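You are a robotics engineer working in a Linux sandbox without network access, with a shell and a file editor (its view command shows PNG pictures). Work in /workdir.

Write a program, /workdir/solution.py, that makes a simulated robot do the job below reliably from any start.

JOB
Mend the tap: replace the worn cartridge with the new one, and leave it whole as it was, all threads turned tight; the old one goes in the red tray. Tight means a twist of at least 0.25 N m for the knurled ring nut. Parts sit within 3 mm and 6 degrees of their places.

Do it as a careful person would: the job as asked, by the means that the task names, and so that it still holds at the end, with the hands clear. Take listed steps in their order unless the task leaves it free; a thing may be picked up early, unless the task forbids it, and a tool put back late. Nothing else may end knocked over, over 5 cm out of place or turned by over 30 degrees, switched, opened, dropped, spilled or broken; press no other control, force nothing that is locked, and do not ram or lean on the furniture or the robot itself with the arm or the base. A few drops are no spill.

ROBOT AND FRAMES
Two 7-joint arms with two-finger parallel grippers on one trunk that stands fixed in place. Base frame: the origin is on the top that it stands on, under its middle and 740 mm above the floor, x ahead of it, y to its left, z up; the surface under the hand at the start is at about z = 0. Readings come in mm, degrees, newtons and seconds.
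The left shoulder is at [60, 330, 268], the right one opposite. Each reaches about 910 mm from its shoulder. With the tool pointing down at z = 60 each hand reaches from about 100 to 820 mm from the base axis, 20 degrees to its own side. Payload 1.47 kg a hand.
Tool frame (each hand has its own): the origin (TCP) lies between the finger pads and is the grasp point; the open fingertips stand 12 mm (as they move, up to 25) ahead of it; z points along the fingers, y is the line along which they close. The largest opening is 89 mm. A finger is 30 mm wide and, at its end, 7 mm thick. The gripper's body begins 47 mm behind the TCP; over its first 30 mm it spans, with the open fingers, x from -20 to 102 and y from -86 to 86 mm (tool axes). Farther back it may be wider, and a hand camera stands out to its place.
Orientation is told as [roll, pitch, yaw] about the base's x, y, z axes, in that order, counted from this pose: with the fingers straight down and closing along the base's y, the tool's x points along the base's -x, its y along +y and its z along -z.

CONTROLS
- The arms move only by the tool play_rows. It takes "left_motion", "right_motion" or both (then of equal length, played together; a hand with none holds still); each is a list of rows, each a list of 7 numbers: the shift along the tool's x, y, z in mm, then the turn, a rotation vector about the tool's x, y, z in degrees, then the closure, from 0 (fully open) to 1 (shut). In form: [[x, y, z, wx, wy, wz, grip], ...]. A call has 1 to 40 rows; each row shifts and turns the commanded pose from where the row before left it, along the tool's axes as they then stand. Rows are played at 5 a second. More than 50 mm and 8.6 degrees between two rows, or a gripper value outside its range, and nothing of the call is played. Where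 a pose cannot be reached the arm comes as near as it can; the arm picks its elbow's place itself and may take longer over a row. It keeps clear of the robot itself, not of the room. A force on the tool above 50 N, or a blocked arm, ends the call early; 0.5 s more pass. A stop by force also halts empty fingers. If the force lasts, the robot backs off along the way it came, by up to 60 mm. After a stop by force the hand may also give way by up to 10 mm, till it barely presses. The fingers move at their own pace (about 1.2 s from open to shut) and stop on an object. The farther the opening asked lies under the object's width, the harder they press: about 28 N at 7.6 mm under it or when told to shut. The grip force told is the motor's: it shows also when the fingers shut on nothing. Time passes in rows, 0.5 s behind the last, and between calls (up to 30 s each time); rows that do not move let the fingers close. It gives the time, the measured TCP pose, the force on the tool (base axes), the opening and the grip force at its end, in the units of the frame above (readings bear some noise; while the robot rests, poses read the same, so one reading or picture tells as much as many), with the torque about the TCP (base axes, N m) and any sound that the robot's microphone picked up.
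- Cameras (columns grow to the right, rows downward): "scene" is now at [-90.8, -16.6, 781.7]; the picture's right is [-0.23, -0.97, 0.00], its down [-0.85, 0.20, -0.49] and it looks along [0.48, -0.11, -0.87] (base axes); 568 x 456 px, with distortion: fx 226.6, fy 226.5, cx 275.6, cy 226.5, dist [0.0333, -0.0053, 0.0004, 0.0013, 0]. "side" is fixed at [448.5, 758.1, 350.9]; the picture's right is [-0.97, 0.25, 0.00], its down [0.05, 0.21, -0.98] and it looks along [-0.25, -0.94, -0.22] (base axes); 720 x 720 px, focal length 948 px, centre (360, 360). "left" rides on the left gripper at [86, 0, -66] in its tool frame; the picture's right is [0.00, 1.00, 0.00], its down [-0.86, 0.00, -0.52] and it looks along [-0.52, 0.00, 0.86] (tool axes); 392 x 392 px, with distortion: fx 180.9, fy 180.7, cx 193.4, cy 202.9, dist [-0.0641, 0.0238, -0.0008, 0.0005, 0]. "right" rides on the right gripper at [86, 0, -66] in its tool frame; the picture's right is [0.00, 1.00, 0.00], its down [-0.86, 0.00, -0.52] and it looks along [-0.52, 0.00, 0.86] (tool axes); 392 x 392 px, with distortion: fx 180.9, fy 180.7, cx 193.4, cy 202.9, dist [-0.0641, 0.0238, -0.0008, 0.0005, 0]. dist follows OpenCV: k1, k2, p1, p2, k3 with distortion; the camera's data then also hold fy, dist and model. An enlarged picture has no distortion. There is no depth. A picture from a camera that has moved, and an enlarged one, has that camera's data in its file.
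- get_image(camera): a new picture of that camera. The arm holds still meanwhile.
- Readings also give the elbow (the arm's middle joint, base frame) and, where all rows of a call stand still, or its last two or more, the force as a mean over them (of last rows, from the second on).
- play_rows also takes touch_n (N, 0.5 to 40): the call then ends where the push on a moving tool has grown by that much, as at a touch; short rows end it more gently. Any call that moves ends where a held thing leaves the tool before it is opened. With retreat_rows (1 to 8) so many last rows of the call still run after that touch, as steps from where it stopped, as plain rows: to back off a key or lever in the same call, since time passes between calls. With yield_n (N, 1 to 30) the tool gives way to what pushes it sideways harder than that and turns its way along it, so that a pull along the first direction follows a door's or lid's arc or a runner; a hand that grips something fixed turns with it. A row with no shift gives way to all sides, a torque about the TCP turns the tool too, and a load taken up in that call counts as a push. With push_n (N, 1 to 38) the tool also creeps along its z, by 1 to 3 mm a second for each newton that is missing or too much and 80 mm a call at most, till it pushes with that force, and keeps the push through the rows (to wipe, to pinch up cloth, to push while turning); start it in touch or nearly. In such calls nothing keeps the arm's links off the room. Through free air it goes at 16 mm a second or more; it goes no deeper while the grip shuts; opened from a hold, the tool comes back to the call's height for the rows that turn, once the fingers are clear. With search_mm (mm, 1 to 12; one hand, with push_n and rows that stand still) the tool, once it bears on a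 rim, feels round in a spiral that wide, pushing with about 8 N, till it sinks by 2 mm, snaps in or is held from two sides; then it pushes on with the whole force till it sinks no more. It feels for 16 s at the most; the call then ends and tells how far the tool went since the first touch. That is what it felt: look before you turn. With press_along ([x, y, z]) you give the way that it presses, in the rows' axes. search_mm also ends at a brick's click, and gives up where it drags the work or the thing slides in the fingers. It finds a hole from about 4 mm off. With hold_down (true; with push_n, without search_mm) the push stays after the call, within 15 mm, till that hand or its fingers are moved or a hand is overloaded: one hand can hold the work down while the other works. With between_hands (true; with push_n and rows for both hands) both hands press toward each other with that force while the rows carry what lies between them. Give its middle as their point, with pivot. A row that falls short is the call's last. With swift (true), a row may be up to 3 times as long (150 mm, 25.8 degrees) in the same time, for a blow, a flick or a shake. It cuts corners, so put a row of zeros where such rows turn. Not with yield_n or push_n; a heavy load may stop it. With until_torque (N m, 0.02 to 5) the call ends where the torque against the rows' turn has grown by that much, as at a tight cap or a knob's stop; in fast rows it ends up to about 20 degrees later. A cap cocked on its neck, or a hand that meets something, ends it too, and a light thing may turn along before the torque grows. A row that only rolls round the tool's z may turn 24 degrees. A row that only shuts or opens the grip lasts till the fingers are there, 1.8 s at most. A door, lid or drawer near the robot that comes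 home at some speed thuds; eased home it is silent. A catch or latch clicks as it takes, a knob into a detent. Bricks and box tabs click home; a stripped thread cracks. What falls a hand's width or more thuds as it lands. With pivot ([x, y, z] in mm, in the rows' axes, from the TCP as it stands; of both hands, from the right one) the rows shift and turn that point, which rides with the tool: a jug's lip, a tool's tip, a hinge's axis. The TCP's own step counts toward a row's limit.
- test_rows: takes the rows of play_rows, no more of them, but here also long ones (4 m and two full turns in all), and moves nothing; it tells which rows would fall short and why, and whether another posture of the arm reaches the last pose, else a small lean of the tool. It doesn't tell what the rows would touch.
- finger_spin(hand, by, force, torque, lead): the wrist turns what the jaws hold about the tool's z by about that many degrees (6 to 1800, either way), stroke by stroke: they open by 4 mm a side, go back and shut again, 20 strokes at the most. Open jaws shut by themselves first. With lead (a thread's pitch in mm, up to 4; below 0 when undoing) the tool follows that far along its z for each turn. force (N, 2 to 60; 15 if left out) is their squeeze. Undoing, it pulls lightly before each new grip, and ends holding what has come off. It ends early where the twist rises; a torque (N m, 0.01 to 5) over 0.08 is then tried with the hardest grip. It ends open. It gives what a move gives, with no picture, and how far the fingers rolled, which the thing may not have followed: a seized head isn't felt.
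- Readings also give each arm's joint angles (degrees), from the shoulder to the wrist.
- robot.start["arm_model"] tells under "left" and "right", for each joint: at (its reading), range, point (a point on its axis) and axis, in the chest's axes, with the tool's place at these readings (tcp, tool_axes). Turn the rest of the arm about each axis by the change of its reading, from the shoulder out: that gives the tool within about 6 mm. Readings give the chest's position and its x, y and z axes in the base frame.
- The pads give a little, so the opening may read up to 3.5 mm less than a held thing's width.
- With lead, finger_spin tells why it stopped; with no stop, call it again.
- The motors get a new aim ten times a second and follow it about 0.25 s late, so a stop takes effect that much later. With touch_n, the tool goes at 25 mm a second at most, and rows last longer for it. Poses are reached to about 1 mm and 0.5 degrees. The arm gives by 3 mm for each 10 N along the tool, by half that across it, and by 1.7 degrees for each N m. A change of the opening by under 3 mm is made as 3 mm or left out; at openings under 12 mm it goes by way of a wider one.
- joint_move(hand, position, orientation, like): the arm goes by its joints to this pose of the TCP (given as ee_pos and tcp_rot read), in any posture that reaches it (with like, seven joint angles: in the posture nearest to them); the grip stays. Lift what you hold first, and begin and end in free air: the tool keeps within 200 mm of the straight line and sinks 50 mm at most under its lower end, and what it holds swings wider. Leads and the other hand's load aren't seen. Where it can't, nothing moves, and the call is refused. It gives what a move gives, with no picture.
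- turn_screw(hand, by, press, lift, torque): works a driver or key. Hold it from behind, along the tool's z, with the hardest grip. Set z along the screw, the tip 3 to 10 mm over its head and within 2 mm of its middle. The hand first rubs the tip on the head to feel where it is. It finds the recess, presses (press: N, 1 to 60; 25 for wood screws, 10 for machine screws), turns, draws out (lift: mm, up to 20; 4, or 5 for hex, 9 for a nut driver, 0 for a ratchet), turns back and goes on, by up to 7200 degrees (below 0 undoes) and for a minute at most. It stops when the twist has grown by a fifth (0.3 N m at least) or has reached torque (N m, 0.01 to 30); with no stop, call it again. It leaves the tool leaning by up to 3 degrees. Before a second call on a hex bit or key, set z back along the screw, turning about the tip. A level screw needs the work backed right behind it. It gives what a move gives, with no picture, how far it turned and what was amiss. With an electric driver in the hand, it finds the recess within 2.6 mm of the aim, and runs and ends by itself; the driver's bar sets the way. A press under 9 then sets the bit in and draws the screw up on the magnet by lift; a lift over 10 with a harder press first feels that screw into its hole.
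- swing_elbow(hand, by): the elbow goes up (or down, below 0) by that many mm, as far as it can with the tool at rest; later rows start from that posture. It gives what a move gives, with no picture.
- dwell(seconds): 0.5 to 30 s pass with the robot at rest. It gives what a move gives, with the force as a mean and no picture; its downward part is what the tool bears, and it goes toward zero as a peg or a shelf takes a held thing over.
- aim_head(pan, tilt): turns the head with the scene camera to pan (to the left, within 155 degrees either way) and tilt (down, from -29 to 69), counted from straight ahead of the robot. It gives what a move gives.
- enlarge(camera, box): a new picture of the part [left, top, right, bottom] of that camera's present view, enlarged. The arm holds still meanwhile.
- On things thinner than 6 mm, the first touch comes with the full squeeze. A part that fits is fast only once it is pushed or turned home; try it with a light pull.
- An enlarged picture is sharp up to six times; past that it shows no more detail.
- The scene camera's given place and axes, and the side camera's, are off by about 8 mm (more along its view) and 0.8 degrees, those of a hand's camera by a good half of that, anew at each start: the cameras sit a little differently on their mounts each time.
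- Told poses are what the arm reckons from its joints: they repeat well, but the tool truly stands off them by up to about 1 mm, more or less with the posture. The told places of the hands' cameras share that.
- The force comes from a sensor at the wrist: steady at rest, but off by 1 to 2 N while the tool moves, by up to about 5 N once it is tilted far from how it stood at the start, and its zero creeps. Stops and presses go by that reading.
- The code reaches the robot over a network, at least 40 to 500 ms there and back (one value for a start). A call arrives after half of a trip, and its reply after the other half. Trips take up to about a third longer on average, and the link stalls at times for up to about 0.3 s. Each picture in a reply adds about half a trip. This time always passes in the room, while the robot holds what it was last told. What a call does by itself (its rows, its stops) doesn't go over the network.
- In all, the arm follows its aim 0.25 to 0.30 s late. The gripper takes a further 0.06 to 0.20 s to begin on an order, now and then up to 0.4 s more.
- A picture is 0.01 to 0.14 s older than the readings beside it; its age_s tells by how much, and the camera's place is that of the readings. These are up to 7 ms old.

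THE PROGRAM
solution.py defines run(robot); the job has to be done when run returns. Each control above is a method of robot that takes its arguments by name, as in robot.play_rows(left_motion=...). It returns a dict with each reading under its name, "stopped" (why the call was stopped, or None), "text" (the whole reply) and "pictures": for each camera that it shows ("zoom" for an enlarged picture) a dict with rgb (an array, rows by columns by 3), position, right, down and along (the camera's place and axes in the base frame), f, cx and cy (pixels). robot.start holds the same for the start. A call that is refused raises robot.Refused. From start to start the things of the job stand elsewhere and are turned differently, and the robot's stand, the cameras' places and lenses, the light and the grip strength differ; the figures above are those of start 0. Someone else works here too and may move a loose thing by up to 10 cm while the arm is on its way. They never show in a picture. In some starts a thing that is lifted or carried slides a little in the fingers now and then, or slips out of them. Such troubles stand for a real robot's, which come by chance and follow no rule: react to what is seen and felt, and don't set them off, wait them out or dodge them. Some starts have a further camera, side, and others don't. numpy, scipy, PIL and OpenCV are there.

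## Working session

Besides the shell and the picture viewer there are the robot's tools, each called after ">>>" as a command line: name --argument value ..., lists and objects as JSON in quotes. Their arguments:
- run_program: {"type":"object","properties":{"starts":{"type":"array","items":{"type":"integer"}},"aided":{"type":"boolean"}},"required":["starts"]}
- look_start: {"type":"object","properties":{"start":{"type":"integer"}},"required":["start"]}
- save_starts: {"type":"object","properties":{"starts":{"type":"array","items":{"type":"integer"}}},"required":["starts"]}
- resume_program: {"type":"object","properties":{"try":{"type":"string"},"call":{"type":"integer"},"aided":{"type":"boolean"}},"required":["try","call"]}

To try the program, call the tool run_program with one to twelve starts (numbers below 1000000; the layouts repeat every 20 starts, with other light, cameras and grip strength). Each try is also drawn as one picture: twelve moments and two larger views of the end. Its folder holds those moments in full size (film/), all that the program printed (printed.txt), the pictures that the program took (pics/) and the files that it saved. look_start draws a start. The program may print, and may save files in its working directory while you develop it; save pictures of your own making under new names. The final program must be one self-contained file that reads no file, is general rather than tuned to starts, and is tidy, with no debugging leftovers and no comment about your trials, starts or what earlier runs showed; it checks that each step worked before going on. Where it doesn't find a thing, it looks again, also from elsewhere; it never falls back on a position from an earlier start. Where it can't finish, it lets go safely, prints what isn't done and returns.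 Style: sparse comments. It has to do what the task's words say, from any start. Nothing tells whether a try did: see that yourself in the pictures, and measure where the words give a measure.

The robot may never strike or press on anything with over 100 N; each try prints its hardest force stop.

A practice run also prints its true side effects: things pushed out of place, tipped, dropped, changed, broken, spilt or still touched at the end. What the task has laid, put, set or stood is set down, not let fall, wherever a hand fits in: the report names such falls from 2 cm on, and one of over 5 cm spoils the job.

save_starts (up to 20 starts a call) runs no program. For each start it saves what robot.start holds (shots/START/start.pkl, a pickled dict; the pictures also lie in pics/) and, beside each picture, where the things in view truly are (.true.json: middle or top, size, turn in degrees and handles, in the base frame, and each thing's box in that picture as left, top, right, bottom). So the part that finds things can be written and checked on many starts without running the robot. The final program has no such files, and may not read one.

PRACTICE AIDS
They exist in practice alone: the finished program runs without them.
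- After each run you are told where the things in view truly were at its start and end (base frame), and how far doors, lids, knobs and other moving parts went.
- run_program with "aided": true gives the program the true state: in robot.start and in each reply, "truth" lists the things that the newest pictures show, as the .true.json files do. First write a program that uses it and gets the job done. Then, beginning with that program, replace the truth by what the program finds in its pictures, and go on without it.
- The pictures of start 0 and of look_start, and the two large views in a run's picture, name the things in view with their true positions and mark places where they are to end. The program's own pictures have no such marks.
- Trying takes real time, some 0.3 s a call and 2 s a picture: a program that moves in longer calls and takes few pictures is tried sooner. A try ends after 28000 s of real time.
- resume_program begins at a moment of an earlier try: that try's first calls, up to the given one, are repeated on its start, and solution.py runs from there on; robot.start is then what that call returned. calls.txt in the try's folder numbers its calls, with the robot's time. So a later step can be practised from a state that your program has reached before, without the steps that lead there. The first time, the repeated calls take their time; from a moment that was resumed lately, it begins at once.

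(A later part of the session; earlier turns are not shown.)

```bash
cd /workdir && cat src/5_search.py src/6_job.py
```

```text
# Finding a part that has fallen or has been moved

FLOORS = {"table": 0, "wood": BOARD_TOP, "red": TRAY_FLOOR}


class Finder(Bench):

    def overlook(self, point, part, not_from=None):
        """Go to where the camera has a clear view of a place on the bench."""
        options = []
        for height, aside, yaw in itertools.product((200, 290), (0, -200, 200), range(0, 360, 30)):
            place = point * FLAT + height * UP + aside * unit(yaw + 90)
            goal = stance(place, self.arm.easy_yaw(place) + wrap(yaw - self.arm.easy_yaw(place)))
            eye = frame(goal)(EYE)
            room = self.room(np.linspace(eye, point * FLAT + 45 * UP, 30), part)
            alike = not_from is not None and span(eye - not_from) < 110
            awkward = max(0, abs(span(place - self.arm.shoulder) - 385) - 215)
            options.append((goal, 0.1 * height + 0.2 * abs(aside) + 4 * max(0, 30 - room) + 80 * alike + awkward))
        return self.approach(options, 0, part)

    def resting(self, shape, point):
        """The poses in which a part can lie near a point."""
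        floors = set(self.floor(point + 30 * unit(np.arange(0, 360, 45))))
        if shape.handle:
            ways = [(-25 * unit(heading), turned(heading, 7 if roll % 180 else 0, roll))
                    for heading in range(0, 360, 10) for roll in (0, 60, 90, 120, 180, 240, 270, 300)]
        else:
            lying = [turned(heading, tilt) for heading in range(0, 360, 15) for tilt in (85, 90)]
            ways = [(0, axes) for axes in (turned(), turned(0, 180), *lying)]
        return [shape.laid(point * FLAT + shift + floor * UP, axes) for floor in floors for shift, axes in ways]

    def credit(self, views, part, pose):
        """From 0 to 1: whether the part can lie so, has its own colour and has bare floor round it."""
        skin, middle = pose(part.shape.skin), part.shape.middle(pose)
        body = pose(lattice(around(10, 5), around(10, 5), range(4, 40, 4)))[None]
        blue = np.mean([view.sample(view.colour("blue"), body) for view in views]) > 0.15
        rests = -5 < (skin[:, 2] - self.floor(skin)).min() < 12
        free = self.room(skin, part) > -8 and self.room(middle[None], part) > 0
        if not (rests and free) or (part.shape is CARTRIDGE and blue != (part is self.new)):
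            return 0
        colour = min(FLOORS, key=lambda name: abs(FLOORS[name] - skin[:, 2].min()))
        points = middle * FLAT + lattice(around(110, 5), around(110, 5), [FLOORS[colour]])
        gaps = np.min([solid.gap(points + 15 * UP) for solid in part.shape.solids(pose)], 0)
        ring = points[abs(gaps - 16) < 8][None]
        return 1 - np.mean([view.sample(~view.colour(colour), ring) for view in views]) / 2

    def identify(self, point, part):
        """The part's best pose near a point, judged from two sides, and its score."""
        views = [self.arm.zoom(point + 15 * UP, 85)]
        self.overlook(point, part, not_from=views[0].eye)
        views.append(self.arm.zoom(point + 15 * UP, 85))
        found = fits(views, part.shape, self.resting(part.shape, point), (30, 30, 0), ("xyc", "xyzabc"))
        return best_of((pose, (score - leaning) * self.credit(views, part, pose))
                       for (pose, score), leaning in zip(found, itertools.cycle((0, 0.06))))

    def left_on_tap(self, part):
        """Whether the part sits on or over its seat."""
        seat = self.seat(part)
        self.approach([(stance(self.tap(230 * UP), yaw), 0) for yaw in yaws()], 0, part)
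        guesses = [seat @ Pose(9 * UP, turned(turn)) for turn in (range(0, 360, 15) if part is self.lever else [0])]
        view = self.arm.zoom(part.shape.middle(guesses[0]), 70)
        pose, score = fit([view], part.shape, guesses, (0, 0, 21), "zc" if part is self.lever else "z")
        if score > 0.35 and pose.origin[2] > part.seat - 3:
            part.pose = pose
        return part.pose is not None

    def search(self, part):
        """Look for a part wherever the bench has not yet been seen bare, nearest to its last place first."""
        hint, part.pose = part.shape.middle(part.pose or self.tap), None
        if span(hint - self.tap.origin) < 70 and self.left_on_tap(part):
            return
        cells = Plan([], 0).points
        floor = self.floor(cells)
        cells = cells + floor[..., None] * UP
        unclear = (cells[..., 0] > 40) & (span(cells - hint) < 450)
        unclear &= self.room((cells * FLAT + 12 * UP)[..., None, :], part) > 0
        point, best = hint, (None, 0.9 * part.likeness)
        for _ in range(45):
            with contextlib.suppress(NoRoom):
                self.overlook(point, part)
                view = self.arm.look()
                for colour, height in FLOORS.items():
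                    seen = (view.sample(view.bare(colour), cells) > 0.5) & (span(cells - view.eye) < 450)
                    unclear &= ~seen | (floor != height)
                near = ndimage.binary_opening(unclear, np.ones((5, 5))) & (span(cells - point) < 40)
                if near.sum() > 25:
                    point = cells[near].mean(0)
                    best = best_of([best, self.identify(point, part)])
            unclear &= span(cells - point) > 25
            solid, wide = (ndimage.uniform_filter(np.float32(unclear), size) for size in (8, 30))
            cost = np.where(solid > 0.8, span(cells - hint) + 400 * wide, np.inf)
            if best[1] > part.likeness or np.isinf(cost.min()):
                break
            point = cells.reshape(-1, 3)[cost.argmin()]
        part.pose = best[0]
        if not part.pose and not self.left_on_tap(part):
            raise GiveUp(f"the {part.name} was not found")


# The job

LEAD, THREAD, STROKE, TIGHT = 1.5, 4, 160, 0.38
MEETING = np.array([290.0, 10.0, 330.0])


class Job(Finder):

    def grips(self, part):
        """Stances that take a standing part from above, each with a cost."""
        centre, options = part.pose(part.grip * UP), []
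        if part is self.lever:
            return [(stance(centre, yaw), abs(wrap(yaw - part.pose.heading)) / 6) for yaw in yaws(part.pose.heading, 180)]
        for yaw in yaws(part.pose.heading):
            goal, facing = stance(centre, yaw), (part.pose.heading - yaw) % 360
            strain = abs(wrap(self.tap.heading - facing - self.arm.easy_yaw(self.tap.origin)))
            sightline = np.linspace(frame(goal)(EYE + 60 * UP), centre, 30)
            hidden = not self.on_tap(centre) and self.room(sightline, part) < 10
            askew = abs(facing - part.facing) if part is self.new else 0
            options.append((goal, 100 * (strain > 155) + 40 * hidden + 0.3 * askew))
        return options

    def awkward_grips(self, part):
        """Stances that take a part which has fallen over or stands in a tight place, each with a cost."""
        pose, half, along = part.pose, part.shape.height / 2, bearing(part.pose.axes[:, 2])
        standing, lying = pose.tilt < 45, 45 <= pose.tilt < 135
        if part is self.lever:
            spots = [(62, 0, 23), (75, 0, 23), (45, 0, 23), (0, 0, part.grip if standing else half)]
            choices = [(spot, yaws(pose.heading, 180)) for spot in spots]
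        elif lying:
            heights = (15, 30, 66) if part.shape is CARTRIDGE else (half,)
            choices = [(height * UP, yaws(along, 180)) for height in heights] + [(half * UP, yaws(along + 90, 180))]
        else:
            choices = [((part.grip if standing else half) * UP, yaws())]
        options = []
        for rank, (spot, turns) in enumerate(choices):
            point = pose(spot) + 8 * (not standing) * UP
            point[2] = max(point[2], self.floor(point) + FINGERTIPS + 2)
            for yaw, pitch in itertools.product(turns, (0, 22, -22)):
                goal = stance(point + 0.15 * abs(pitch) * UP, yaw, pitch)
                stuck = len(choices) > 1 and not standing and not self.meetings(part, frame(goal).inverse() @ pose)
                options.append((goal, 10 * rank + abs(pitch) + 100 * stuck))
        return options

    def placing(self, foot, yaw):
        """The stance that brings the held part down on a point, lying or standing as it was taken."""
        axis = self.arm.hold.axes[:, 0 if self.arm.held is self.lever else 2]
        pitch = (45 - math.degrees(math.atan2(axis[0], axis[2]))) % 90 - 45
        pose, shape = frame(stance((0, 0, 0), yaw, pitch)) @ self.arm.hold, self.arm.held.shape
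        return stance(foot - shape.middle(pose) * FLAT - pose(shape.skin)[:, 2].min() * UP, yaw, pitch)

    def grasp(self, part, grips):
        arm = self.arm
        for _ in range(3):
            expected = part.pose
            goal = self.approach(grips(part), 60, part)
            if self.on_tap(expected.origin):
                break
            self.confirm(part, 20)
            goal = carried(goal, expected, part.pose)
            if span(part.pose.origin - expected.origin) < 6:
                break
        arm.reach(raised(goal, 60))
        if arm.move(goal, step=15, touch_n=6):
            tips = arm.hand([(0, side * (arm.opening / 2 + 6), 5 - FINGERTIPS) for side in (-1, 1)])
            self.snags += [Solid.post(Pose(tip * FLAT), 8, tip[2]) for tip in tips if not self.on_tap(goal)]
            raise Mishap("the hand met something")
        arm.reach(goal)
        zero = arm.force
        arm.jaws(0)
        arm.held, arm.hold = part, arm.hand.inverse() @ part.pose
        return zero

    def confirm(self, part, reach):
        pose = self.sight(part, part.pose, (reach, reach, 0))
        if not pose:
            raise Mishap("it is not where it was")
        if self.arm is self.left:
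            part.pose = pose

    def check_width(self, part):
        if abs(self.arm.width - part.width) > 3:
            raise Mishap("it is not held as it should be")

    def inspect(self, part):
        """Measure where the part sits in the hand."""
        self.check_width(part)
        hand = self.arm.hand
        guess = hand @ self.arm.hold
        view = self.arm.zoom(guess(0.55 * part.shape.height * UP), 48)
        pose = self.sight(part, guess, (4.5, 4.5, 7.5), "xyz", view)
        if pose and abs(pose.origin[2] - guess.origin[2]) < 2.5:
            pose = self.sight(part, guess, (4.5, 4.5, 0), "xy", view)
        if not pose:
            raise Mishap("it does not sit right in the hand")
        self.arm.hold = hand.inverse() @ pose
        if part is self.new and abs(wrap(self.arm.hold.heading - 180)) < 45:
            self.arm.hold = hand.inverse() @ (find_lug(view, pose) or pose)

    def clear_of_tap(self, part):
        """How far the part is lifted from its seat to be free of the tap."""
        return (117 if part.shape is CARTRIDGE else 160) + 14 - part.seat

    def find_lug(self, part):
        for height in (170, 300, 240):
            options = [(stance(part.pose.origin - turned(yaw) @ EYE * FLAT + height * UP, yaw), 0) for yaw in yaws()]
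            self.approach(options, 0, part)
            self.confirm(part, 25)
            pose = find_lug(self.arm.zoom(part.pose(40 * UP), 30), part.pose)
            if pose:
                part.pose = pose
                return
        raise Mishap("its lug was not seen")

    def take(self, part):
        arm, on_tap = self.arm, self.on_tap(part.pose.origin)
        if part is self.new and not on_tap:
            self.find_lug(part)
        zero = self.grasp(part, self.grips)
        self.check_width(part)
        if on_tap and part is self.nut:
            self.unscrew()
        elif on_tap:
            arm.bear(arm.position[2] + 8, 40, zero)
        height = part.seat + self.clear_of_tap(part) if on_tap else 40
        arm.move(raised(arm.aim, height - arm.hold.origin[2] - arm.aim[2]), step=7)
        self.inspect(part)

    def regrip(self, foot, yaw):
        """Let the ring nut go, turn the hand and grip again. Returns the force on the empty hand."""
        arm, goal = self.arm, stance(self.tap((foot + self.nut.grip) * UP), yaw)
        arm.jaws(self.nut.width + 12)
        arm.reach(goal, turn=23)
        zero = arm.force
        arm.jaws(0)
        self.check_width(self.nut)
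        arm.hold = Pose(-self.nut.grip * UP)
        return zero

    def unscrew(self):
        arm, easy, foot = self.arm, self.arm.easy_yaw(self.tap.origin), self.nut.pose.origin[2]
        for _ in range(14):
            zero = self.regrip(foot, easy - STROKE / 2)
            foot = min(foot + LEAD * STROKE / 360, self.nut.seat + 6)
            arm.move(self.placing(self.tap(foot * UP), easy + STROKE / 2))
            height = arm.position[2]
            arm.move(raised(arm.aim, 2.5), hold=2)
            if arm.position[2] - height > 1.5 and (arm.force - zero)[2] > -2.2:
                return
            arm.move(raised(arm.aim, -2.5))
        raise Mishap("it does not come off its thread")

    def tighten(self):
        arm, easy, foot = self.arm, self.arm.easy_yaw(self.tap.origin), self.arm.position[2] + self.arm.hold.origin[2]
        for stroke in range(12):
            if stroke:
                self.regrip(foot, easy + STROKE / 2)
            foot = max(foot - LEAD * STROKE / 360, self.nut.seat)
            arm.move(raised(arm.aim, -1.5))
            if arm.move(self.placing(self.tap((foot - 1.5) * UP), easy - STROKE / 2), turn=6, until_torque=0.25):
                if self.snug():
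                    return
        raise Mishap("it does not get tight")

    def snug(self):
        """Turn on a degree at a time until the mean twist is enough."""
        twists = []
        for _ in range(20):
            self.arm.move(self.arm.aim + stance((0, 0, 0), -1), hold=1)
            twists.append(self.arm.read("ft_torque")[2])
            self.arm.rest()
            twists.append(self.arm.read("ft_torque")[2])
            if len(twists) >= 6 and np.mean(twists[-6:]) > TIGHT:
                return True
        return False

    def release(self, part):
        arm = self.arm
        part.pose = arm.hand @ arm.hold
        arm.jaws(arm.width + SLACK if arm.width > 3 else part.opening)
        arm.held, arm.aim = None, arm.measured

    def set_down(self, part, goal):
        arm = self.arm
        arm.reach(raised(goal, 30), within=1, step=self.pace)
        if not arm.move(raised(goal, -8), step=2.5, touch_n=3) or arm.width < 3:
            raise Mishap("it did not touch down")
        self.release(part)
        middle = part.shape.middle(part.pose)
        part.pose = part.shape.laid(middle * FLAT + self.floor(middle) * UP, part.pose.axes)
        arm.move(raised(arm.aim, 60), step=20)

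    def spots(self, part):
        """Free places on the table within easy reach, nearest to the tap first."""
        points = lattice(range(140, 600, 25), range(-250, 400, 25), [0])
        points = points[(span(points) > 190) & (span(points - self.left.shoulder) > 240)
                        & (span(points - self.right.shoulder) > 260)]
        for arm in (self.left, self.arm):
            points = points[span(points - arm.shoulder) < 640]
        points = points[self.room(points[:, None] + np.outer(range(10, 90, 20), UP), part) > 55]
        return points[np.argsort(span(points - self.tap.origin))]

    def parking_cost(self, part, goal):
        """Low near the tap, with room round the part, and turned so that it is easy to take again."""
        pose, easy = frame(goal) @ self.arm.hold, self.left.easy_yaw(goal)
        cost = 0.2 * span(goal[:3] - self.tap.origin) + 3 * max(0, 40 - self.room(pose(part.shape.skin), part))
        if 45 < pose.tilt < 135 and part is not self.lever:
            return cost + 0.2 * abs(wrap(bearing(pose.axes[:, 2]) - easy))
        return cost + (0 if part.facing is None else 0.2 * abs(wrap(pose.heading - part.facing - easy)))

    def park(self, part):
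        arm, spots = self.arm, self.spots(part)
        for _ in range(5):
            goals = [self.placing(spot, yaw) for spot in spots[:60] for yaw in arm.easy_yaw(spot) + around(150, 30)]
            goal = self.approach([(goal, self.parking_cost(part, goal)) for goal in goals], 90, part)
            ground = Pose(goal[:3] * FLAT, turned(goal[3]))(lattice(around(25, 5), around(45, 5), [0]))
            view = arm.look()
            rays = np.linspace(view.eye, ground, 60)
            ground = ground[np.min([solid.gap(rays) for solid in part.shape.solids(arm.hand @ arm.hold)], (0, 1)) > 3]
            bare = view.colour("table") | (span(view.edges(2.5)) < 0.2)
            if view.sample(bare, ground[None]).mean() > 0.85:
                self.set_down(part, goal)
                return self.confirm(part, 10)
            spots = spots[span(spots - goal[:3]) > 60]
        raise NoRoom("there is no free place for it")

    def find_tray(self):
        region = Solid.post(self.tray @ Pose(-UP), 150, 50)
        plans = (Plan(views, 14, self.leaflet) for views in itertools.chain([[self.arm.look()]], self.sweep()))
        tray = next(filter(None, (plan.match(TRAY, range(0, 180, 10), region, 0.6) for plan in plans)), None)
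        if not tray:
            raise GiveUp("the tray is gone")
        moved, self.tray = span(tray.origin - self.tray.origin), tray
        return moved

    def scrap(self, part):
        for _ in range(3):
            options = []
            for offset in lattice((-30, 0, 30), (-18, 0, 18), [TRAY_FLOOR]):
                spot = self.tray(offset)
                cost = span(offset) + max(0, 230 - span(spot * [1, -1, 1] - SHOULDER))
                options += [(self.placing(spot, yaw), cost) for yaw in self.arm.easy_yaw(spot) + around(150, 30)]
            goal = self.approach(options, 110, part)
            if self.find_tray() < 10:
                self.set_down(part, goal)
                return self.confirm(part, 10)
        raise Mishap("the tray does not stay put")

    def mount(self, part):
        arm, seat, lift = self.arm, self.seat(part), self.clear_of_tap(part)
        best = self.arm.easy_yaw(seat.origin) + STROKE / 2 if part is self.nut else seat.heading - arm.hold.heading
        choices = [best] if part is self.nut else yaws(best, 15 if part.facing is None else 360)
        options = [(self.placing(seat.origin, yaw), 5 * abs(wrap(yaw - best))) for yaw in choices]
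        yaw = self.approach(options, lift, part)[3]
        self.inspect(part)
        if part.facing is not None:
            yaw += wrap(seat.heading - arm.hold.heading - yaw)
        goal = self.placing(seat.origin, yaw)
        if part is self.nut:
            goal = raised(goal, THREAD)
        arm.reach(raised(goal, lift - 5), within=0.4)
        zero, arm.sounds = arm.force, ""
        arm.move(goal, step=3, touch_n=3)
        arm.bear(goal[2], {self.nut: 5, self.new: 28}.get(part, 16), zero)
        if arm.position[2] > goal[2] + 6:
            arm.move(raised(goal, lift), step=7)
            raise Mishap("it does not go on")
        arm.relax()
        if part is self.nut:
            self.tighten()
        self.release(part)
        part.pose = seat
        if part is not self.nut:
            self.press(part)
        arm.move(raised(arm.aim, 205 - arm.aim[2]), step=20)
        self.check_seat(part)

    def press(self, part):
        """Press a part home with the fingertips."""
        arm = self.arm
        goal = stance(self.tap((part.seat + part.shape.height + FINGERTIPS) * UP), arm.aim[3])
        arm.reach(raised(goal, 12))
        arm.jaws(part.tips)
        zero = arm.force
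        arm.move(raised(goal, -4), step=2, touch_n=3)
        if "snap" not in arm.sounds:
            arm.bear(goal[2] - 4, 24 if part is self.new else 40, zero)
        proud = arm.position[2] - goal[2]
        arm.move(raised(arm.measured, 10), step=10)
        arm.jaws(part.opening)
        if proud > 2 or not (proud > -2 if part is self.new else "snap" in arm.sounds):
            raise Mishap("it is not home")

    def check_seat(self, part):
        seat = self.seat(part)
        if part is self.new:
            self.approach([(stance(self.tap(205 * UP), yaw), abs(wrap(yaw - seat.heading - 180))) for yaw in yaws()], 0, part)
        view = self.arm.zoom(seat(0.6 * part.shape.height * UP), 45)
        pose = self.sight(part, seat, (3, 3, 0), "xy", view)
        if pose and part is self.new:
            pose = find_lug(view, pose)
        if not pose or span(pose.origin - seat.origin) > 2.5 or abs(wrap(pose.heading - seat.heading)) > 4.5:
            raise Mishap("it does not sit right")

    def free_hand(self):
        """Let go of what is still held, where it rests or else on the table, and raise the hand."""
        arm, part = self.arm, self.arm.held
        arm.aim = arm.measured
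        arm.rest(8)
        if part and arm.width > 3 and not arm.move(raised(arm.aim, -8), step=2, touch_n=3):
            self.park(part)
        elif part:
            self.release(part)
        arm.move(raised(arm.aim, max(0, 205 - arm.aim[2])), step=20)

    def free_hands(self):
        for arm in (self.arm, self.other):
            if arm is self.arm or arm.held:
                self.use(arm)
                self.free_hand()
        self.stow(self.right)
        self.arm = self.left

    def meetings(self, part, hold):
        """Stances of both hands in which the other one takes a part so held from its top, best first."""
        pairs, side = [], self.other.sign
        for turn in range(0, 360, 180 if part is self.lever else 15):
            grip = Pose(part.grip * UP, turned(turn))
            taker = hold @ grip
            gap = min(Solid(BASE, *box).gap(taker(hull(part.opening))).min() for box in hand_boxes(part.width))
            for pitch in around(45, 15):
                take = stance(MEETING * [1, side, 1], 180 * side, pitch, 90 * side)
                giver = frame(take) @ taker.inverse()
                if gap > 3 and abs(giver.axes[2, 0]) < 0.82 and giver.tilt < 115:
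                    roll, tilt, yaw = Rotation.from_matrix(giver.axes).as_euler("xyz", degrees=True)
                    easy = self.arm.easy_yaw(giver.origin)
                    cost = 10 * max(0, 15 - gap) + abs(pitch) + abs(tilt) + giver.tilt + 0.3 * abs(wrap(yaw - easy))
                    pairs.append((cost, stance(giver.origin, easy + wrap(yaw - easy), tilt, roll), take, grip))
        return [pair[1:] for pair in sorted(pairs, key=lambda pair: pair[0])]

    def hand_over(self, part):
        """Pass a fallen part to the other hand, so that this one holds it from its top."""
        giver, taker = self.arm, self.other
        for give, take, grip in self.meetings(part, giver.hold)[:8]:
            if self.hand_room(backed(give, 40), part) > 20 and self.travel(give, [backed(give, 40)]):
                break
        else:
            raise NoRoom("it cannot be passed to the other hand")
        giver.reach(give)
        self.arm, taker.opening = taker, part.opening
        if not self.travel(backed(take, 90), [take]):
            raise NoRoom("the other hand cannot get at it")
        if not taker.move(take, step=10, touch_n=6):
            taker.reach(take)
            taker.jaws(0)
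        if abs(taker.width - part.width) > 3:
            taker.jaws(part.opening)
            taker.move(backed(take, 90), step=15)
            raise Mishap("the other hand did not get it")
        taker.held, taker.hold, giver.held = part, grip.inverse(), None
        giver.jaws(giver.width + 20)
        giver.move(backed(give, 40), step=15)
        taker.move(backed(take, 90), step=15)
        self.stow(giver)

    def is_handy(self, part):
        """Whether the part stands where the left hand can take it from above."""
        near = 200 < span(part.pose.origin - self.left.shoulder) < 650 or self.on_tap(part.pose.origin)
        return near and part.pose.tilt < 5 and max(self.hand_room(goal, part) for goal, _ in self.grips(part)) > 3

    def retrieve(self, part):
        """Pick up a part that is not handy; if it lies flat on its side or its top, turn it upright."""
        try:
            self.grasp(part, self.awkward_grips)
        except NoRoom:
            self.use(self.right)
            self.grasp(part, self.awkward_grips)
        if self.arm.width < 4:
            raise Mishap("the hand missed it")
        self.arm.move(raised(self.arm.aim, 40), step=7)
        if min(abs(part.pose.tilt - 90), 180 - part.pose.tilt) < 12 and self.meetings(part, self.arm.hold):
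            self.hand_over(part)

    def recover(self, part):
        for _ in range(4):
            self.free_hands()
            self.search(part)
            if self.is_handy(part):
                return
            self.retrieve(part)
        raise Mishap("it does not stand")

    def transfer(self, part, finish):
        for attempt in range(8):
            try:
                if attempt or not part.pose:
                    self.recover(part)
                self.take(part)
                self.snags = []
                return finish(part)
            except Mishap as trouble:
                print(f"{part.name}: {trouble}")
                if isinstance(trouble, NoRoom) and part is self.worn and self.is_scrapped():
                    return self.free_hands()
        raise GiveUp(f"the {part.name} could not be handled")

    def is_scrapped(self):
        part = self.worn
        return part.pose and part not in (self.left.held, self.right.held) and self.in_tray(part.pose(20 * UP))

    def check_scrap(self):
        part = self.worn
        self.overlook(part.pose.origin, part)
        self.find_tray()
        self.overlook(part.pose.origin, part)
        if not self.sight(part, part.pose, (10, 10, 0)):
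            self.search(part)
        if not self.is_scrapped():
            part.pose = None
            self.transfer(part, self.scrap)

    def steps(self):
        return [("take the lever off", self.lever, self.park),
                ("take the dome off", self.dome, self.park),
                ("unscrew the ring nut", self.nut, self.park),
                ("put the worn cartridge in the tray", self.worn, self.scrap),
                ("fit the new cartridge", self.new, self.mount),
                ("tighten the ring nut", self.nut, self.mount),
                ("snap the dome on", self.dome, self.mount),
                ("snap the lever on", self.lever, self.mount)]

    def withdraw(self):
        """Leave both hands empty and high over the bench."""
        if self.left.held or self.right.held:
            with contextlib.suppress(*self.troubles):
                self.free_hands()
        for self.arm in (self.left, self.right):
            arm = self.arm
            with contextlib.suppress(*self.troubles):
                arm.aim = arm.measured
                if arm.held:
                    arm.move(raised(arm.aim, -arm.aim[2]), step=5, touch_n=3)
                    self.release(arm.held)
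                arm.move(raised(arm.aim, max(0, 300 - arm.aim[2])))


def run(robot):
    job = Job(robot)
    steps = job.steps()
    try:
        job.survey()
        while steps:
            job.transfer(*steps[0][1:])
            steps.pop(0)
        job.check_scrap()
    except job.troubles as trouble:
        undone = ", ".join(step[0] for step in steps) or "check that the worn cartridge is in the tray"
        print(f"Stopped: {trouble}. Not done: {undone}.")
    job.withdraw()
```

```bash
cd /workdir && cat dev/trace.py && cat dev/drop.py && cat lg && cat /tmp/h1.py /tmp/h2.py /tmp/h3.py && ls runs | tail -30
```

```text
# ---- development tracing ----
import pickle, builtins, traceback, time, zlib
np.set_printoptions(precision=1, suppress=True, linewidth=200)
LOG, TRUTH, JOB, VERBOSE = [], {}, [], False
NAMES = {"lever": "mixer lever", "dome": "chrome dome", "ring nut": "knurled ring nut", "worn cartridge": "worn cartridge", "new cartridge": "new cartridge"}
def say(*a):
    open("log.txt", "a").write(" ".join(map(str, a)) + "\n")
def print(*a):
    say("!!", *a); builtins.print(*a)
def true_pose(name):
    t = TRUTH.get(NAMES.get(name, name))
    if not t: return None
    off = {"lever": 33.5, "new cartridge": 1.5, "worn cartridge": 1.5}.get(name, 0)
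    return Pose(np.array([*t["centre"][:2], t["foot_top_z"][0]]) - off * unit(t["yaw"] - 90), turned(t["yaw"] - 90))
def versus(name, pose):
    t = true_pose(name)
    if t is None or pose is None: return ""
    T = TRUTH[NAMES.get(name, name)]
    if T["tilt"] > 8: return f"TILTED {T['centre']} {T['tilt']} yaw {T['yaw']} z {T['foot_top_z']}"
    return f"err {pose.origin - t.origin}" + (f" {wrap(pose.heading - t.heading):.1f}deg" if name in ("lever", "new cartridge") else "") + (f" tilt {T['tilt']}" if T["tilt"] > 1 else "")
class Spy:
    def __init__(s, robot): s.robot, s.start, s.Refused, s.n = robot, robot.start, robot.Refused, 0; s.note(robot.start)
    def note(s, r):
        t = r.get("truth") or []
        if isinstance(t, dict): t = t.get("things", [])
        TRUTH.update({x["name"]: x for x in t})
    def __getattr__(s, name):
        def call(**kw):
            if HOOK: HOOK[0](s, name, kw)
            r = getattr(s.robot, name)(**kw); s.n += 1
            if r.get("pictures"): s.note(r)
            extra = [l for l in r["text"].split("\n") if not l.startswith(("t:", "left_", "right_", "chest", "head", "every row", "left j", "right j"))]
            if VERBOSE and "right_elbow" in r and JOB and JOB[0].arm is JOB[0].right and name != "test_rows": say(f"   #{s.n} {name} R {r['right_ee_pos']} {r['right_tcp_rot']} elbow {r['right_elbow']} w {r['right_gripper_width']} F {r['right_contact_force']} Lq {r['left_joint angles']} Le {r['left_elbow']}")
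            if STACK and STACK[-1] == "snug": TW.append(round(r["left_ft_torque"][2], 2))
            if name == "test_rows": extra = [l[:130] for l in extra]
            extra = [l for l in extra if not l.startswith(("stops so far", "hardest press")) and "joints allow" not in l and "asked" not in l and name != "swing_elbow" and name not in ("get_image", "enlarge")]
            if extra: say(f"   #{s.n} {name}", [e[:230] for e in extra])
            for p in (r.get("pictures") or {}).values():
                LOG.append({"tag": "/".join(STACK[-3:]), "n": s.n, "pic": p, "T": dict(TRUTH), "error": JOB[0].arm.error, "green": JOB[0].arm.green, "aim": JOB[0].arm.measured, "tap": JOB[0].tap and (JOB[0].tap.origin, JOB[0].tap.heading), "kind": name})
            return r
        return call
STACK, HOOK, SCORES, TW = [], [], [], []
_fit = fit
def fit(*a, **k):
    r = _fit(*a, **k); SCORES.append(round(float(r[1]), 2)); return r
_fits = fits
def fits(*a, **k):
    r = _fits(*a, **k)
    if len(a[4]) > 1: SCORES.append([round(float(max(s for _, s in r[i::2])), 2) for i in (0, 1)])
    return r
def state():
    a = JOB[0].arm
    return f"#{a.robot.n} t={a.reply['t']:.0f} at {a.side[0]} {a.measured} F={a.force} w={a.width}"
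def traced(cls, name, after=None, quiet=False):
    inner = getattr(cls, name)
    def outer(self, *a, **k):
        part = next((x for x in a if isinstance(x, Part)), None)
        STACK.append(name + (":" + part.name.split()[0] if part and len(STACK) < 2 else "")); t0 = time.time(); del SCORES[:]
        try:
            r = inner(self, *a, **k)
            if not quiet: say("  " * (len(STACK) - 1) + name, part.name if part else "", after(self, r, part, a) if after else state(), f"[{time.time() - t0:.0f}s]" if time.time() - t0 > 15 else "")
            return r
        except Exception as e:
            if not getattr(e, "told", 0): say("  " * (len(STACK) - 1) + name, "RAISED", repr(e), state(), SCORES); e.told = 1
            raise
        finally: STACK.pop()
    setattr(cls, name, outer)
def flat_err(pose, name, shift=0):
    t = TRUTH.get(name)
    return None if not (pose and t) else (pose(np.array([shift, 0, 0])) - t["centre"])[:2]
traced(Bench, "lay_out", lambda s, r, p, a: f"views {len(a[0])} tap {s.tap and (s.tap.origin, round(s.tap.heading))} {flat_err(s.tap, 'chrome dome')} tray {s.tray and s.tray.origin} {flat_err(s.tray, 'red tray')} leaflet {s.leaflet and s.leaflet.pose.origin} new {s.new.pose and s.new.pose.origin} {flat_err(s.new.pose, 'new cartridge')}")
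traced(Bench, "calibrate", lambda s, r, p, a: f"error {s.arm.error} tap {s.tap.origin} {s.tap.heading:.1f} {flat_err(s.tap, 'chrome dome')}")
traced(Bench, "sight", lambda s, r, p, a: f"{SCORES} {r and r.origin} {r and round(r.heading, 1)} {versus(p.name, r)}")
traced(Bench, "approach", lambda s, r, p, a: f"{r} strain {r[3] - s.arm.easy_yaw(r):.0f} room {s.hand_room(r, p):.0f} q {s.arm.read('joint angles')}")
traced(Bench, "stow", lambda s, r, p, a: f"{a[0].side} {a[0].measured} q {a[0].read('joint angles')} left {s.left.measured} q {s.left.read('joint angles')} right {s.right.measured} q {s.right.read('joint angles')} w {s.right.width}")
traced(Arm, "bear", lambda s, r, p, a: f"to {a[0]:.1f} dF {s.force - a[2]} {state()}")
traced(Job, "inspect", lambda s, r, p, a: f"hold {s.arm.hold.origin} {s.arm.hold.heading:.1f} {versus(p.name, s.arm.hand @ s.arm.hold)}")
traced(Job, "find_lug", lambda s, r, p, a: versus(p.name, p.pose))
traced(Job, "find_tray", lambda s, r, p, a: f"moved {r:.0f} {flat_err(s.tray, 'red tray')}")
traced(Job, "snug", lambda s, r, p, a: f"{r} T {TW} {state()}")
traced(Finder, "identify", lambda s, r, p, a: f"at {a[0]} {SCORES} -> {r[1]:.2f} " + (f"{(p.shape.middle(r[0]), round(r[0].tilt), round(bearing(r[0].axes[:, 2])))} {versus(p.name, r[0])}" if r[1] > 0.33 else ""))
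traced(Finder, "left_on_tap", lambda s, r, p, a: f"{r} {SCORES} {r and p.pose.origin} {TRUTH.get(NAMES[p.name])}")
traced(Finder, "search", lambda s, r, p, a: f"{TRUTH.get(NAMES[p.name])}")
for n in ("transfer", "retrieve", "hand_over", "free_hands", "check_scrap", "grasp", "regrip", "release", "press", "check_seat", "recover", "survey"): traced(Job, n)
for n in ("take", "park", "scrap", "mount"): traced(Job, n, quiet=True)
_init = Job.__init__
def init(self, robot): JOB.append(self); _init(self, robot)
Job.__init__ = init
_run = run
def run(robot):
    try: _run(Spy(robot))
    except Exception: say("!!EXC", traceback.format_exc())
    finally: open("log.pkl", "wb").write(pickle.dumps(LOG))

# test: let a carried part go at a random moment, as a slip would
RNG, DROP = [], {"left": None, "count": 0}
def dropper(spy, name, kw):
    if name != "play_rows" or not JOB: return
    if not RNG: RNG.append(np.random.default_rng(zlib.crc32(np.round(spy.start["left_ee_pos"], 1).tobytes()) + SEED))
    job = JOB[0]; arm = job.left; rng = RNG[0]
    if "left_motion" not in kw or not arm.held or any(s.split(":")[0] in ("unscrew", "tighten", "regrip", "bear", "recover", "snug") for s in STACK) or arm.opening > 0 or "until_torque" in kw:
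        return
    rows = kw["left_motion"]
    if DROP.get("step") is not STEP[0]:
        DROP["step"] = STEP[0]; DROP["left"] = rng.uniform(5, 380) if rng.random() < CHANCE else None
    if DROP["left"] is None or max(abs(r[5]) for r in rows) > 7.5 and max(np.linalg.norm(r[:3]) for r in rows) < 1: return
    for k, row in enumerate(rows):
        DROP["left"] -= np.linalg.norm(row[:3]) * (np.linalg.norm(row[:3]) > 1.9)
        if DROP["left"] < 0:
            DROP["left"] = None; DROP["count"] += 1
            g = 1 - (arm.width + 9) / WIDEST
            r = spy.robot.play_rows(left_motion=rows[:k + 1] + [[0, 0, 0, 0, 0, 0, g], [0, 0, 0, 0, 0, 0, g], [0, 0, 0, 0, 0, 0, g], [0, 0, 0, 0, 0, 0, 1]], **{a: b for a, b in kw.items() if a != "left_motion"})
            spy.n += 1; arm.reply = {**arm.reply, **r}; arm.aim = arm.measured
            say("#### DROP", arm.held.name, "/".join(STACK), state())
            raise Mishap("the held thing left the tool")
HOOK.append(dropper)
STEP, SEED, CHANCE = [None], 1, 0.4
_transfer = Job.transfer
def transfer(self, *a):
    STEP[0] = object(); return _transfer(self, *a)
Job.transfer = transfer
#!/bin/sh
# lg run [from] [count]
grep -v "test_rows\|^  File\|^    [~^]\|play_rows R\|swing_elbow R" runs/$1/log.txt | cut -c1-${W:-210} | tail -n +${2:-13} | head -${3:-200}
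import glob,pickle
for f in sorted(glob.glob('/workdir/src/*.py')): exec(open(f).read())
np.set_printoptions(precision=1, suppress=True, linewidth=170)
class R:
    start=pickle.load(open('/workdir/shots/2/start.pkl','rb')); Refused=KeyError
j=Job(R()); j.tap=Pose((170,200,0),turned(180)); j.tray=Pose((174,-158,0),turned(0))
L=pickle.load(open('/workdir/runs/024_start2/log.pkl','rb')); T=L[-1]['T']
for k,v in T.items(): print(k,v.get('centre'),v.get('yaw'))
j.tray=Pose((174,-158,0),turned(T['red tray']['yaw']))
p=j.worn; p.pose=CARTRIDGE.laid(np.array([117,-39.5,0]),turned(65,90))
j.new.pose=Pose((202,-14,0))
for arm in (j.left,j.right):
    j.arm=arm
    pose=p.pose
    for yaw in yaws(65,180):
        for pitch in (0,22,-22):
            g=stance(pose(15*UP)*FLAT+(27+.15*abs(pitch))*UP,yaw,pitch)
            if abs(yaw-arm.easy_yaw(g))<165: print(arm.side,g,round(yaw-arm.easy_yaw(g)),round(j.hand_room(g,p)),len(j.meetings(p,frame(g).inverse()@pose)))
exec(open('/tmp/h1.py').read().split("L=pickle")[0])
def setup(run):
    L=pickle.load(open(f'/workdir/runs/{run}/log.pkl','rb')); T=L[-1]['T']
    j.tap=Pose(L[-1]['tap'][0],turned(L[-1]['tap'][1])); t=T['red tray']; j.tray=Pose(np.array(t['centre'])*FLAT,turned(t['yaw']))
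    import re
    txt=open(f'/workdir/runs/{run}/log.txt').read()
    lf=np.array(re.findall(r'leaflet \[(.*?)\]',txt)[-1].split(),float); j.leaflet=Solid(Pose(lf,turned(T['leaflet']['yaw']+90,27)),(0,-225,-100),(200,225,305))
    for p,n in zip(j.parts,('mixer lever','chrome dome','knurled ring nut','worn cartridge','new cartridge')):
        t=T.get(n); p.pose=None
        if t and t['tilt']<5:
            off={"mixer lever": 33.5, "new cartridge": 1.5, "worn cartridge": 1.5}.get(n, 0)
            p.pose=Pose(np.array([*t['centre'][:2],t['foot_top_z'][0]])-off*unit(t['yaw']-90),turned(t['yaw']-90))
    return L
def table(p,grips):
    for arm in (j.left,j.right):
        j.arm=arm; rows=[]
        for g,c in grips(p):
            st=g[3]-arm.easy_yaw(g); w=frame(g)(WRIST)-arm.shoulder
            if abs(st)<165: rows.append((round(j.hand_room(g,p),1),g,round(st),round(span(w)),round(bearing(w)),c))
        for r in sorted(rows,key=lambda r:-r[0])[:6]: print(arm.side,*r)
exec(open('/tmp/h2.py').read())
def best(p,grips):
    out=[]
    for arm in (j.left,j.right):
        j.arm=arm; rows=[]
        for g,c in grips(p):
            st=g[3]-arm.easy_yaw(g); w=frame(g)(WRIST)-arm.shoulder
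            if abs(st)<165 and span(w)<REACH and abs(bearing(w))<105: rows.append((round(j.hand_room(g,p),1),g,j.opening(g,p),c))
        out.append(sorted(rows,key=lambda r:-r[0])[:3])
    return out
if __name__=='__main__':
  for run,n,pose in (('028_start8',0,LEVER.laid(np.array([224.6,59.6,0]),turned(184,7,270))),('028_start13',0,LEVER.laid(np.array([369.8,345.2,0]),turned(104,7,270))),
    ('028_start14',4,CARTRIDGE.laid(np.array([167.6,40,0]),turned(-148,90))),('028_start10',2,Pose((299.2,148.7,0)))):
    setup(run); p=j.parts[n]; p.pose=pose; print(run, round(pose.tilt), round(bearing(pose.axes[:,2])))
    for r in best(p,j.awkward_grips)[0]: print('  ',*r)
026_start40
026_start41
026_start42
026_start43
026_start44
026_start45
026_start46
026_start47
026_start48
026_start49
027_start41
027_start45
027_start50
027_start51
027_start52
027_start53
027_start54
027_start55
027_start56
027_start57
027_start58
027_start59
028_start10
028_start13
028_start14
028_start15
028_start2
028_start6
028_start8
028_start9
```

```bash
cd /workdir && ./mk dev/trace.py && cp -r src /tmp/src_029
```

```text
(no output)
```

>>> run_program --starts '[60,61,62,63,64,65,66,67,68,69,70,71]' --aided true

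```text
start 60: the program ran to its end; ended at 1104 s after 643 calls; force stops 0; side effects: none; picture: runs/029_start60/film.png
truly, at the start (base frame, mm): new cartridge middle [206.0, 86.0, 39.0], turned -69.0 degrees; chrome dome middle [320.0, 50.0, 122.0], turned -90.0 degrees; mixer lever middle [286.0, 50.0, 158.0], turned -90.0 degrees; worn cartridge middle [318.0, 50.0, 121.0], turned -90.0 degrees; scrap top [225.0, -128.0, 4.0], turned 38.0 degrees; leaflet middle [570.0, 41.0, 133.0], turned -90.0 degrees; red tray middle [225.0, -128.0, 13.0], turned 38.0 degrees
truly, at the end (base frame, mm): new cartridge middle [319.0, 50.0, 121.0], turned -90.0 degrees; chrome dome middle [320.0, 50.0, 122.0], turned -90.0 degrees; mixer lever middle [286.0, 50.0, 158.0], turned -90.0 degrees; worn cartridge middle [223.0, -132.0, 43.0], turned -116.0 degrees; scrap top [225.0, -128.0, 4.0], turned 38.0 degrees; red tray middle [225.0, -128.0, 13.0], turned 38.0 degrees; leaflet middle [571.0, 41.0, 133.0], turned -91.0 degrees
lever: stopped in row 5 (left hand): the held thing left the tool; the commanded pose is now the measured one

start 61: the program ran to its end; ended at 700 s after 471 calls; force stops 0; side effects: none; picture: runs/029_start61/film.png
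truly, at the start (base frame, mm): new cartridge middle [393.0, 35.0, 39.0], turned 47.0 degrees; chrome dome middle [220.0, 150.0, 122.0], turned -90.0 degrees; mixer lever middle [186.0, 150.0, 158.0], turned -90.0 degrees; scrap top [272.0, -191.0, 4.0], turned -107.0 degrees; leaflet middle [462.0, 320.0, 133.0], turned -106.0 degrees; red tray middle [272.0, -191.0, 13.0], turned -107.0 degrees
truly, at the end (base frame, mm): new cartridge middle [218.0, 150.0, 121.0], turned -90.0 degrees; chrome dome middle [220.0, 150.0, 122.0], turned -89.0 degrees; mixer lever middle [186.0, 150.0, 158.0], turned -89.0 degrees; worn cartridge middle [271.0, -193.0, 43.0], turned -83.0 degrees; scrap top [272.0, -191.0, 4.0], turned -107.0 degrees; red tray middle [272.0, -191.0, 13.0], turned -107.0 degrees

start 62: the program ran to its end; ended at 695 s after 479 calls; force stops 0; side effects: none; picture: runs/029_start62/film.png
truly, at the start (base frame, mm): new cartridge middle [202.0, -15.0, 39.0], turned 87.0 degrees; chrome dome middle [170.0, 200.0, 122.0], turned -90.0 degrees; mixer lever middle [136.0, 200.0, 158.0], turned -90.0 degrees; worn cartridge middle [168.0, 200.0, 121.0], turned -90.0 degrees; scrap top [173.0, -155.0, 4.0], turned -76.0 degrees; leaflet middle [414.0, 230.0, 133.0], turned -89.0 degrees
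truly, at the end (base frame, mm): new cartridge middle [168.0, 200.0, 121.0], turned -92.0 degrees; chrome dome middle [170.0, 200.0, 122.0], turned -90.0 degrees; mixer lever middle [137.0, 201.0, 158.0], turned -92.0 degrees; worn cartridge middle [173.0, -158.0, 43.0], turned -121.0 degrees; scrap top [173.0, -155.0, 4.0], turned -76.0 degrees; red tray middle [173.0, -155.0, 13.0], turned -76.0 degrees
ring nut: stopped in row 5 (left hand): the held thing left the tool; the commanded pose is now the measured one

start 63: the program ran to its end; ended at 664 s after 451 calls; force stops 0; side effects: none; picture: runs/029_start63/film.png
truly, at the start (base frame, mm): new cartridge middle [249.0, 61.0, 39.0], turned -167.0 degrees; chrome dome middle [170.0, 150.0, 122.0], turned -90.0 degrees; mixer lever middle [136.0, 150.0, 158.0], turned -90.0 degrees; worn cartridge middle [168.0, 150.0, 121.0], turned -90.0 degrees; scrap top [257.0, -53.0, 4.0], turned -102.0 degrees; leaflet middle [445.0, 312.0, 133.0], turned -70.0 degrees; red tray middle [257.0, -53.0, 13.0], turned -102.0 degrees
truly, at the end (base frame, mm): new cartridge middle [168.0, 150.0, 121.0], turned -90.0 degrees; chrome dome middle [170.0, 150.0, 122.0], turned -90.0 degrees; mixer lever middle [136.0, 151.0, 158.0], turned -91.0 degrees; worn cartridge middle [258.0, -56.0, 43.0], turned -62.0 degrees; scrap top [257.0, -53.0, 4.0], turned -102.0 degrees; red tray middle [257.0, -53.0, 13.0], turned -102.0 degrees

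start 64: the program ran to its end; ended at 675 s after 468 calls; force stops 0; side effects: none; picture: runs/029_start64/film.png
truly, at the start (base frame, mm): new cartridge middle [249.0, 113.0, 39.0], turned 60.0 degrees; chrome dome middle [320.0, 50.0, 122.0], turned -90.0 degrees; mixer lever middle [286.0, 50.0, 158.0], turned -90.0 degrees; worn cartridge middle [318.0, 50.0, 121.0], turned -90.0 degrees; scrap top [386.0, -154.0, 4.0], turned -135.0 degrees; leaflet middle [631.0, 95.0, 133.0], turned -100.0 degrees; red tray middle [386.0, -154.0, 13.0], turned -135.0 degrees
truly, at the end (base frame, mm): new cartridge middle [319.0, 50.0, 121.0], turned -92.0 degrees; chrome dome middle [320.0, 50.0, 122.0], turned -96.0 degrees; mixer lever middle [287.0, 51.0, 158.0], turned -91.0 degrees; worn cartridge middle [388.0, -159.0, 43.0], turned -101.0 degrees; scrap top [386.0, -154.0, 4.0], turned -135.0 degrees; red tray middle [386.0, -154.0, 13.0], turned -135.0 degrees; leaflet middle [631.0, 95.0, 133.0], turned -100.0 degrees

start 65: the program ran to its end; ended at 709 s after 446 calls; force stops 0; side effects: none; picture: runs/029_start65/film.png
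truly, at the start (base frame, mm): new cartridge middle [218.0, 40.0, 39.0], turned -81.0 degrees; chrome dome middle [170.0, 150.0, 122.0], turned -90.0 degrees; mixer lever middle [136.0, 150.0, 158.0], turned -90.0 degrees; worn cartridge middle [168.0, 150.0, 121.0], turned -90.0 degrees; scrap top [188.0, -78.0, 4.0], turned -126.0 degrees; leaflet middle [435.0, 241.0, 133.0], turned -76.0 degrees; red tray middle [188.0, -78.0, 13.0], turned -126.0 degrees
truly, at the end (base frame, mm): new cartridge middle [169.0, 150.0, 121.0], turned -92.0 degrees; chrome dome middle [170.0, 150.0, 122.0], turned -90.0 degrees; mixer lever middle [136.0, 150.0, 158.0], turned -90.0 degrees; worn cartridge middle [186.0, -81.0, 43.0], turned -102.0 degrees; scrap top [188.0, -78.0, 4.0], turned -126.0 degrees; red tray middle [188.0, -78.0, 13.0], turned -126.0 degrees

start 66: the program ran to its end; ended at 660 s after 457 calls; force stops 0; side effects: none; picture: runs/029_start66/film.png
truly, at the start (base frame, mm): new cartridge middle [293.0, -20.0, 39.0], turned -7.0 degrees; chrome dome middle [220.0, 150.0, 122.0], turned -90.0 degrees; mixer lever middle [186.0, 150.0, 158.0], turned -90.0 degrees; scrap top [278.0, -179.0, 4.0], turned -69.0 degrees; red tray middle [278.0, -179.0, 13.0], turned -69.0 degrees; leaflet middle [492.0, 273.0, 133.0], turned -74.0 degrees
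truly, at the end (base frame, mm): new cartridge middle [218.0, 150.0, 121.0], turned -91.0 degrees; chrome dome middle [220.0, 150.0, 122.0], turned -87.0 degrees; mixer lever middle [186.0, 150.0, 158.0], turned -90.0 degrees; worn cartridge middle [275.0, -181.0, 43.0], turned -112.0 degrees; scrap top [278.0, -179.0, 4.0], turned -69.0 degrees; red tray middle [278.0, -179.0, 13.0], turned -69.0 degrees

start 67: the program ran to its end; ended at 990 s after 537 calls; force stops 0; side effects: none; picture: runs/029_start67/film.png
truly, at the start (base frame, mm): new cartridge middle [267.0, 181.0, 39.0], turned -100.0 degrees; chrome dome middle [170.0, 150.0, 122.0], turned -90.0 degrees; mixer lever middle [136.0, 150.0, 158.0], turned -90.0 degrees; scrap top [52.0, -175.0, 4.0], turned -61.0 degrees; leaflet middle [504.0, 131.0, 133.0], turned -88.0 degrees
truly, at the end (base frame, mm): new cartridge middle [290.0, -73.0, 13.0], turned -150.0 degrees; knurled ring nut middle [192.0, -24.0, 9.0], turned -140.0 degrees; chrome dome middle [290.0, 251.0, 17.0], turned 11.0 degrees; mixer lever middle [288.0, 53.0, 14.0], turned -174.0 degrees; worn cartridge middle [50.0, -142.0, 43.0], turned -88.0 degrees; scrap top [52.0, -175.0, 4.0], turned -61.0 degrees; leaflet middle [504.0, 131.0, 133.0], turned -88.0 degrees; red tray middle [52.0, -175.0, 13.0], turned -61.0 degrees
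new cartridge: stopped in row 5 (left hand): the held thing left the tool; the commanded pose is now the measured one
new cartridge: stopped in row 8 (left hand): the held thing left the tool; the commanded pose is now the measured one
new cartridge: the other hand cannot get at it
new cartridge: the other hand cannot get at it
new cartridge: the other hand cannot get at it
new cartridge: the other hand cannot get at it
new cartridge: the other hand cannot get at it
new cartridge: the other hand cannot get at it
Stopped: the new cartridge could not be handled. Not done: fit the new cartridge, tighten the ring nut, snap the dome on, snap the lever on.

start 68: the program ran to its end; ended at 831 s after 477 calls; force stops 0; side effects: none; picture: runs/029_start68/film.png
truly, at the start (base frame, mm): new cartridge middle [165.0, 115.0, 39.0], turned -72.0 degrees; chrome dome middle [270.0, 250.0, 122.0], turned -90.0 degrees; mixer lever middle [236.0, 250.0, 158.0], turned -90.0 degrees; worn cartridge middle [268.0, 250.0, 121.0], turned -90.0 degrees; scrap top [357.0, 55.0, 4.0], turned -83.0 degrees; red tray middle [357.0, 55.0, 13.0], turned -83.0 degrees; leaflet middle [512.0, 395.0, 133.0], turned -87.0 degrees
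truly, at the end (base frame, mm): new cartridge middle [269.0, 250.0, 121.0], turned -89.0 degrees; chrome dome middle [270.0, 250.0, 122.0], turned -90.0 degrees; mixer lever middle [237.0, 251.0, 158.0], turned -92.0 degrees; worn cartridge middle [359.0, 55.0, 43.0], turned -88.0 degrees; scrap top [357.0, 55.0, 4.0], turned -83.0 degrees; red tray middle [357.0, 55.0, 13.0], turned -83.0 degrees; leaflet middle [512.0, 395.0, 133.0], turned -87.0 degrees
ring nut: stopped in row 6 (left hand): the held thing left the tool; the commanded pose is now the measured one

start 69: the program ran to its end; ended at 1041 s after 649 calls; force stops 0; side effects: none; picture: runs/029_start69/film.png
truly, at the start (base frame, mm): new cartridge middle [257.0, 39.0, 39.0], turned -165.0 degrees; chrome dome middle [320.0, 150.0, 122.0], turned -90.0 degrees; mixer lever middle [286.0, 150.0, 158.0], turned -90.0 degrees; worn cartridge middle [318.0, 150.0, 121.0], turned -90.0 degrees; scrap top [264.0, -150.0, 4.0], turned -85.0 degrees; leaflet middle [561.0, 299.0, 133.0], turned -107.0 degrees; red tray middle [264.0, -150.0, 13.0], turned -85.0 degrees
truly, at the end (base frame, mm): new cartridge middle [318.0, 150.0, 121.0], turned -90.0 degrees; chrome dome middle [320.0, 150.0, 122.0], turned 67.0 degrees; mixer lever middle [286.0, 150.0, 158.0], turned -90.0 degrees; worn cartridge middle [263.0, -156.0, 43.0], turned -79.0 degrees; scrap top [264.0, -150.0, 4.0], turned -85.0 degrees; red tray middle [264.0, -150.0, 13.0], turned -85.0 degrees
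ring nut: stopped in row 8 (left hand): the held thing left the tool; the commanded pose is now the measured one
ring nut: stopped in row 12 (left hand): the held thing left the tool; the commanded pose is now the measured one
ring nut: it is not where it was
ring nut: stopped in row 6 (left hand): the held thing left the tool; the commanded pose is now the measured one
dome: it is not where it was

start 70: the program ran to its end; ended at 708 s after 463 calls; force stops 0; side effects: none; picture: runs/029_start70/film.png
truly, at the start (base frame, mm): new cartridge middle [319.0, 210.0, 39.0], turned 103.0 degrees; chrome dome middle [220.0, 200.0, 122.0], turned -90.0 degrees; mixer lever middle [186.0, 200.0, 158.0], turned -90.0 degrees; worn cartridge middle [218.0, 200.0, 121.0], turned -90.0 degrees; scrap top [165.0, -12.0, 4.0], turned -103.0 degrees; leaflet middle [512.0, 223.0, 133.0], turned -85.0 degrees; red tray middle [165.0, -12.0, 13.0], turned -103.0 degrees
truly, at the end (base frame, mm): new cartridge middle [218.0, 200.0, 121.0], turned -91.0 degrees; chrome dome middle [220.0, 200.0, 122.0], turned -90.0 degrees; mixer lever middle [187.0, 201.0, 158.0], turned -92.0 degrees; worn cartridge middle [163.0, -12.0, 43.0], turned -88.0 degrees; scrap top [165.0, -12.0, 4.0], turned -103.0 degrees; red tray middle [165.0, -12.0, 13.0], turned -103.0 degrees

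start 71: the program ran to its end; ended at 688 s after 444 calls; force stops 0; side effects: none; picture: runs/029_start71/film.png
truly, at the start (base frame, mm): new cartridge middle [353.0, 4.0, 39.0], turned -16.0 degrees; chrome dome middle [270.0, 100.0, 122.0], turned -90.0 degrees; mixer lever middle [236.0, 100.0, 158.0], turned -90.0 degrees; worn cartridge middle [268.0, 100.0, 121.0], turned -90.0 degrees; scrap top [339.0, -122.0, 4.0], turned 143.0 degrees; leaflet middle [536.0, 139.0, 133.0], turned -90.0 degrees; red tray middle [339.0, -122.0, 13.0], turned 143.0 degrees
truly, at the end (base frame, mm): new cartridge middle [268.0, 100.0, 121.0], turned -90.0 degrees; chrome dome middle [270.0, 100.0, 122.0], turned -90.0 degrees; mixer lever middle [236.0, 100.0, 158.0], turned -90.0 degrees; worn cartridge middle [338.0, -124.0, 43.0], turned -164.0 degrees; scrap top [339.0, -122.0, 4.0], turned 143.0 degrees; red tray middle [339.0, -122.0, 13.0], turned 143.0 degrees; leaflet middle [536.0, 139.0, 133.0], turned -90.0 degrees
```

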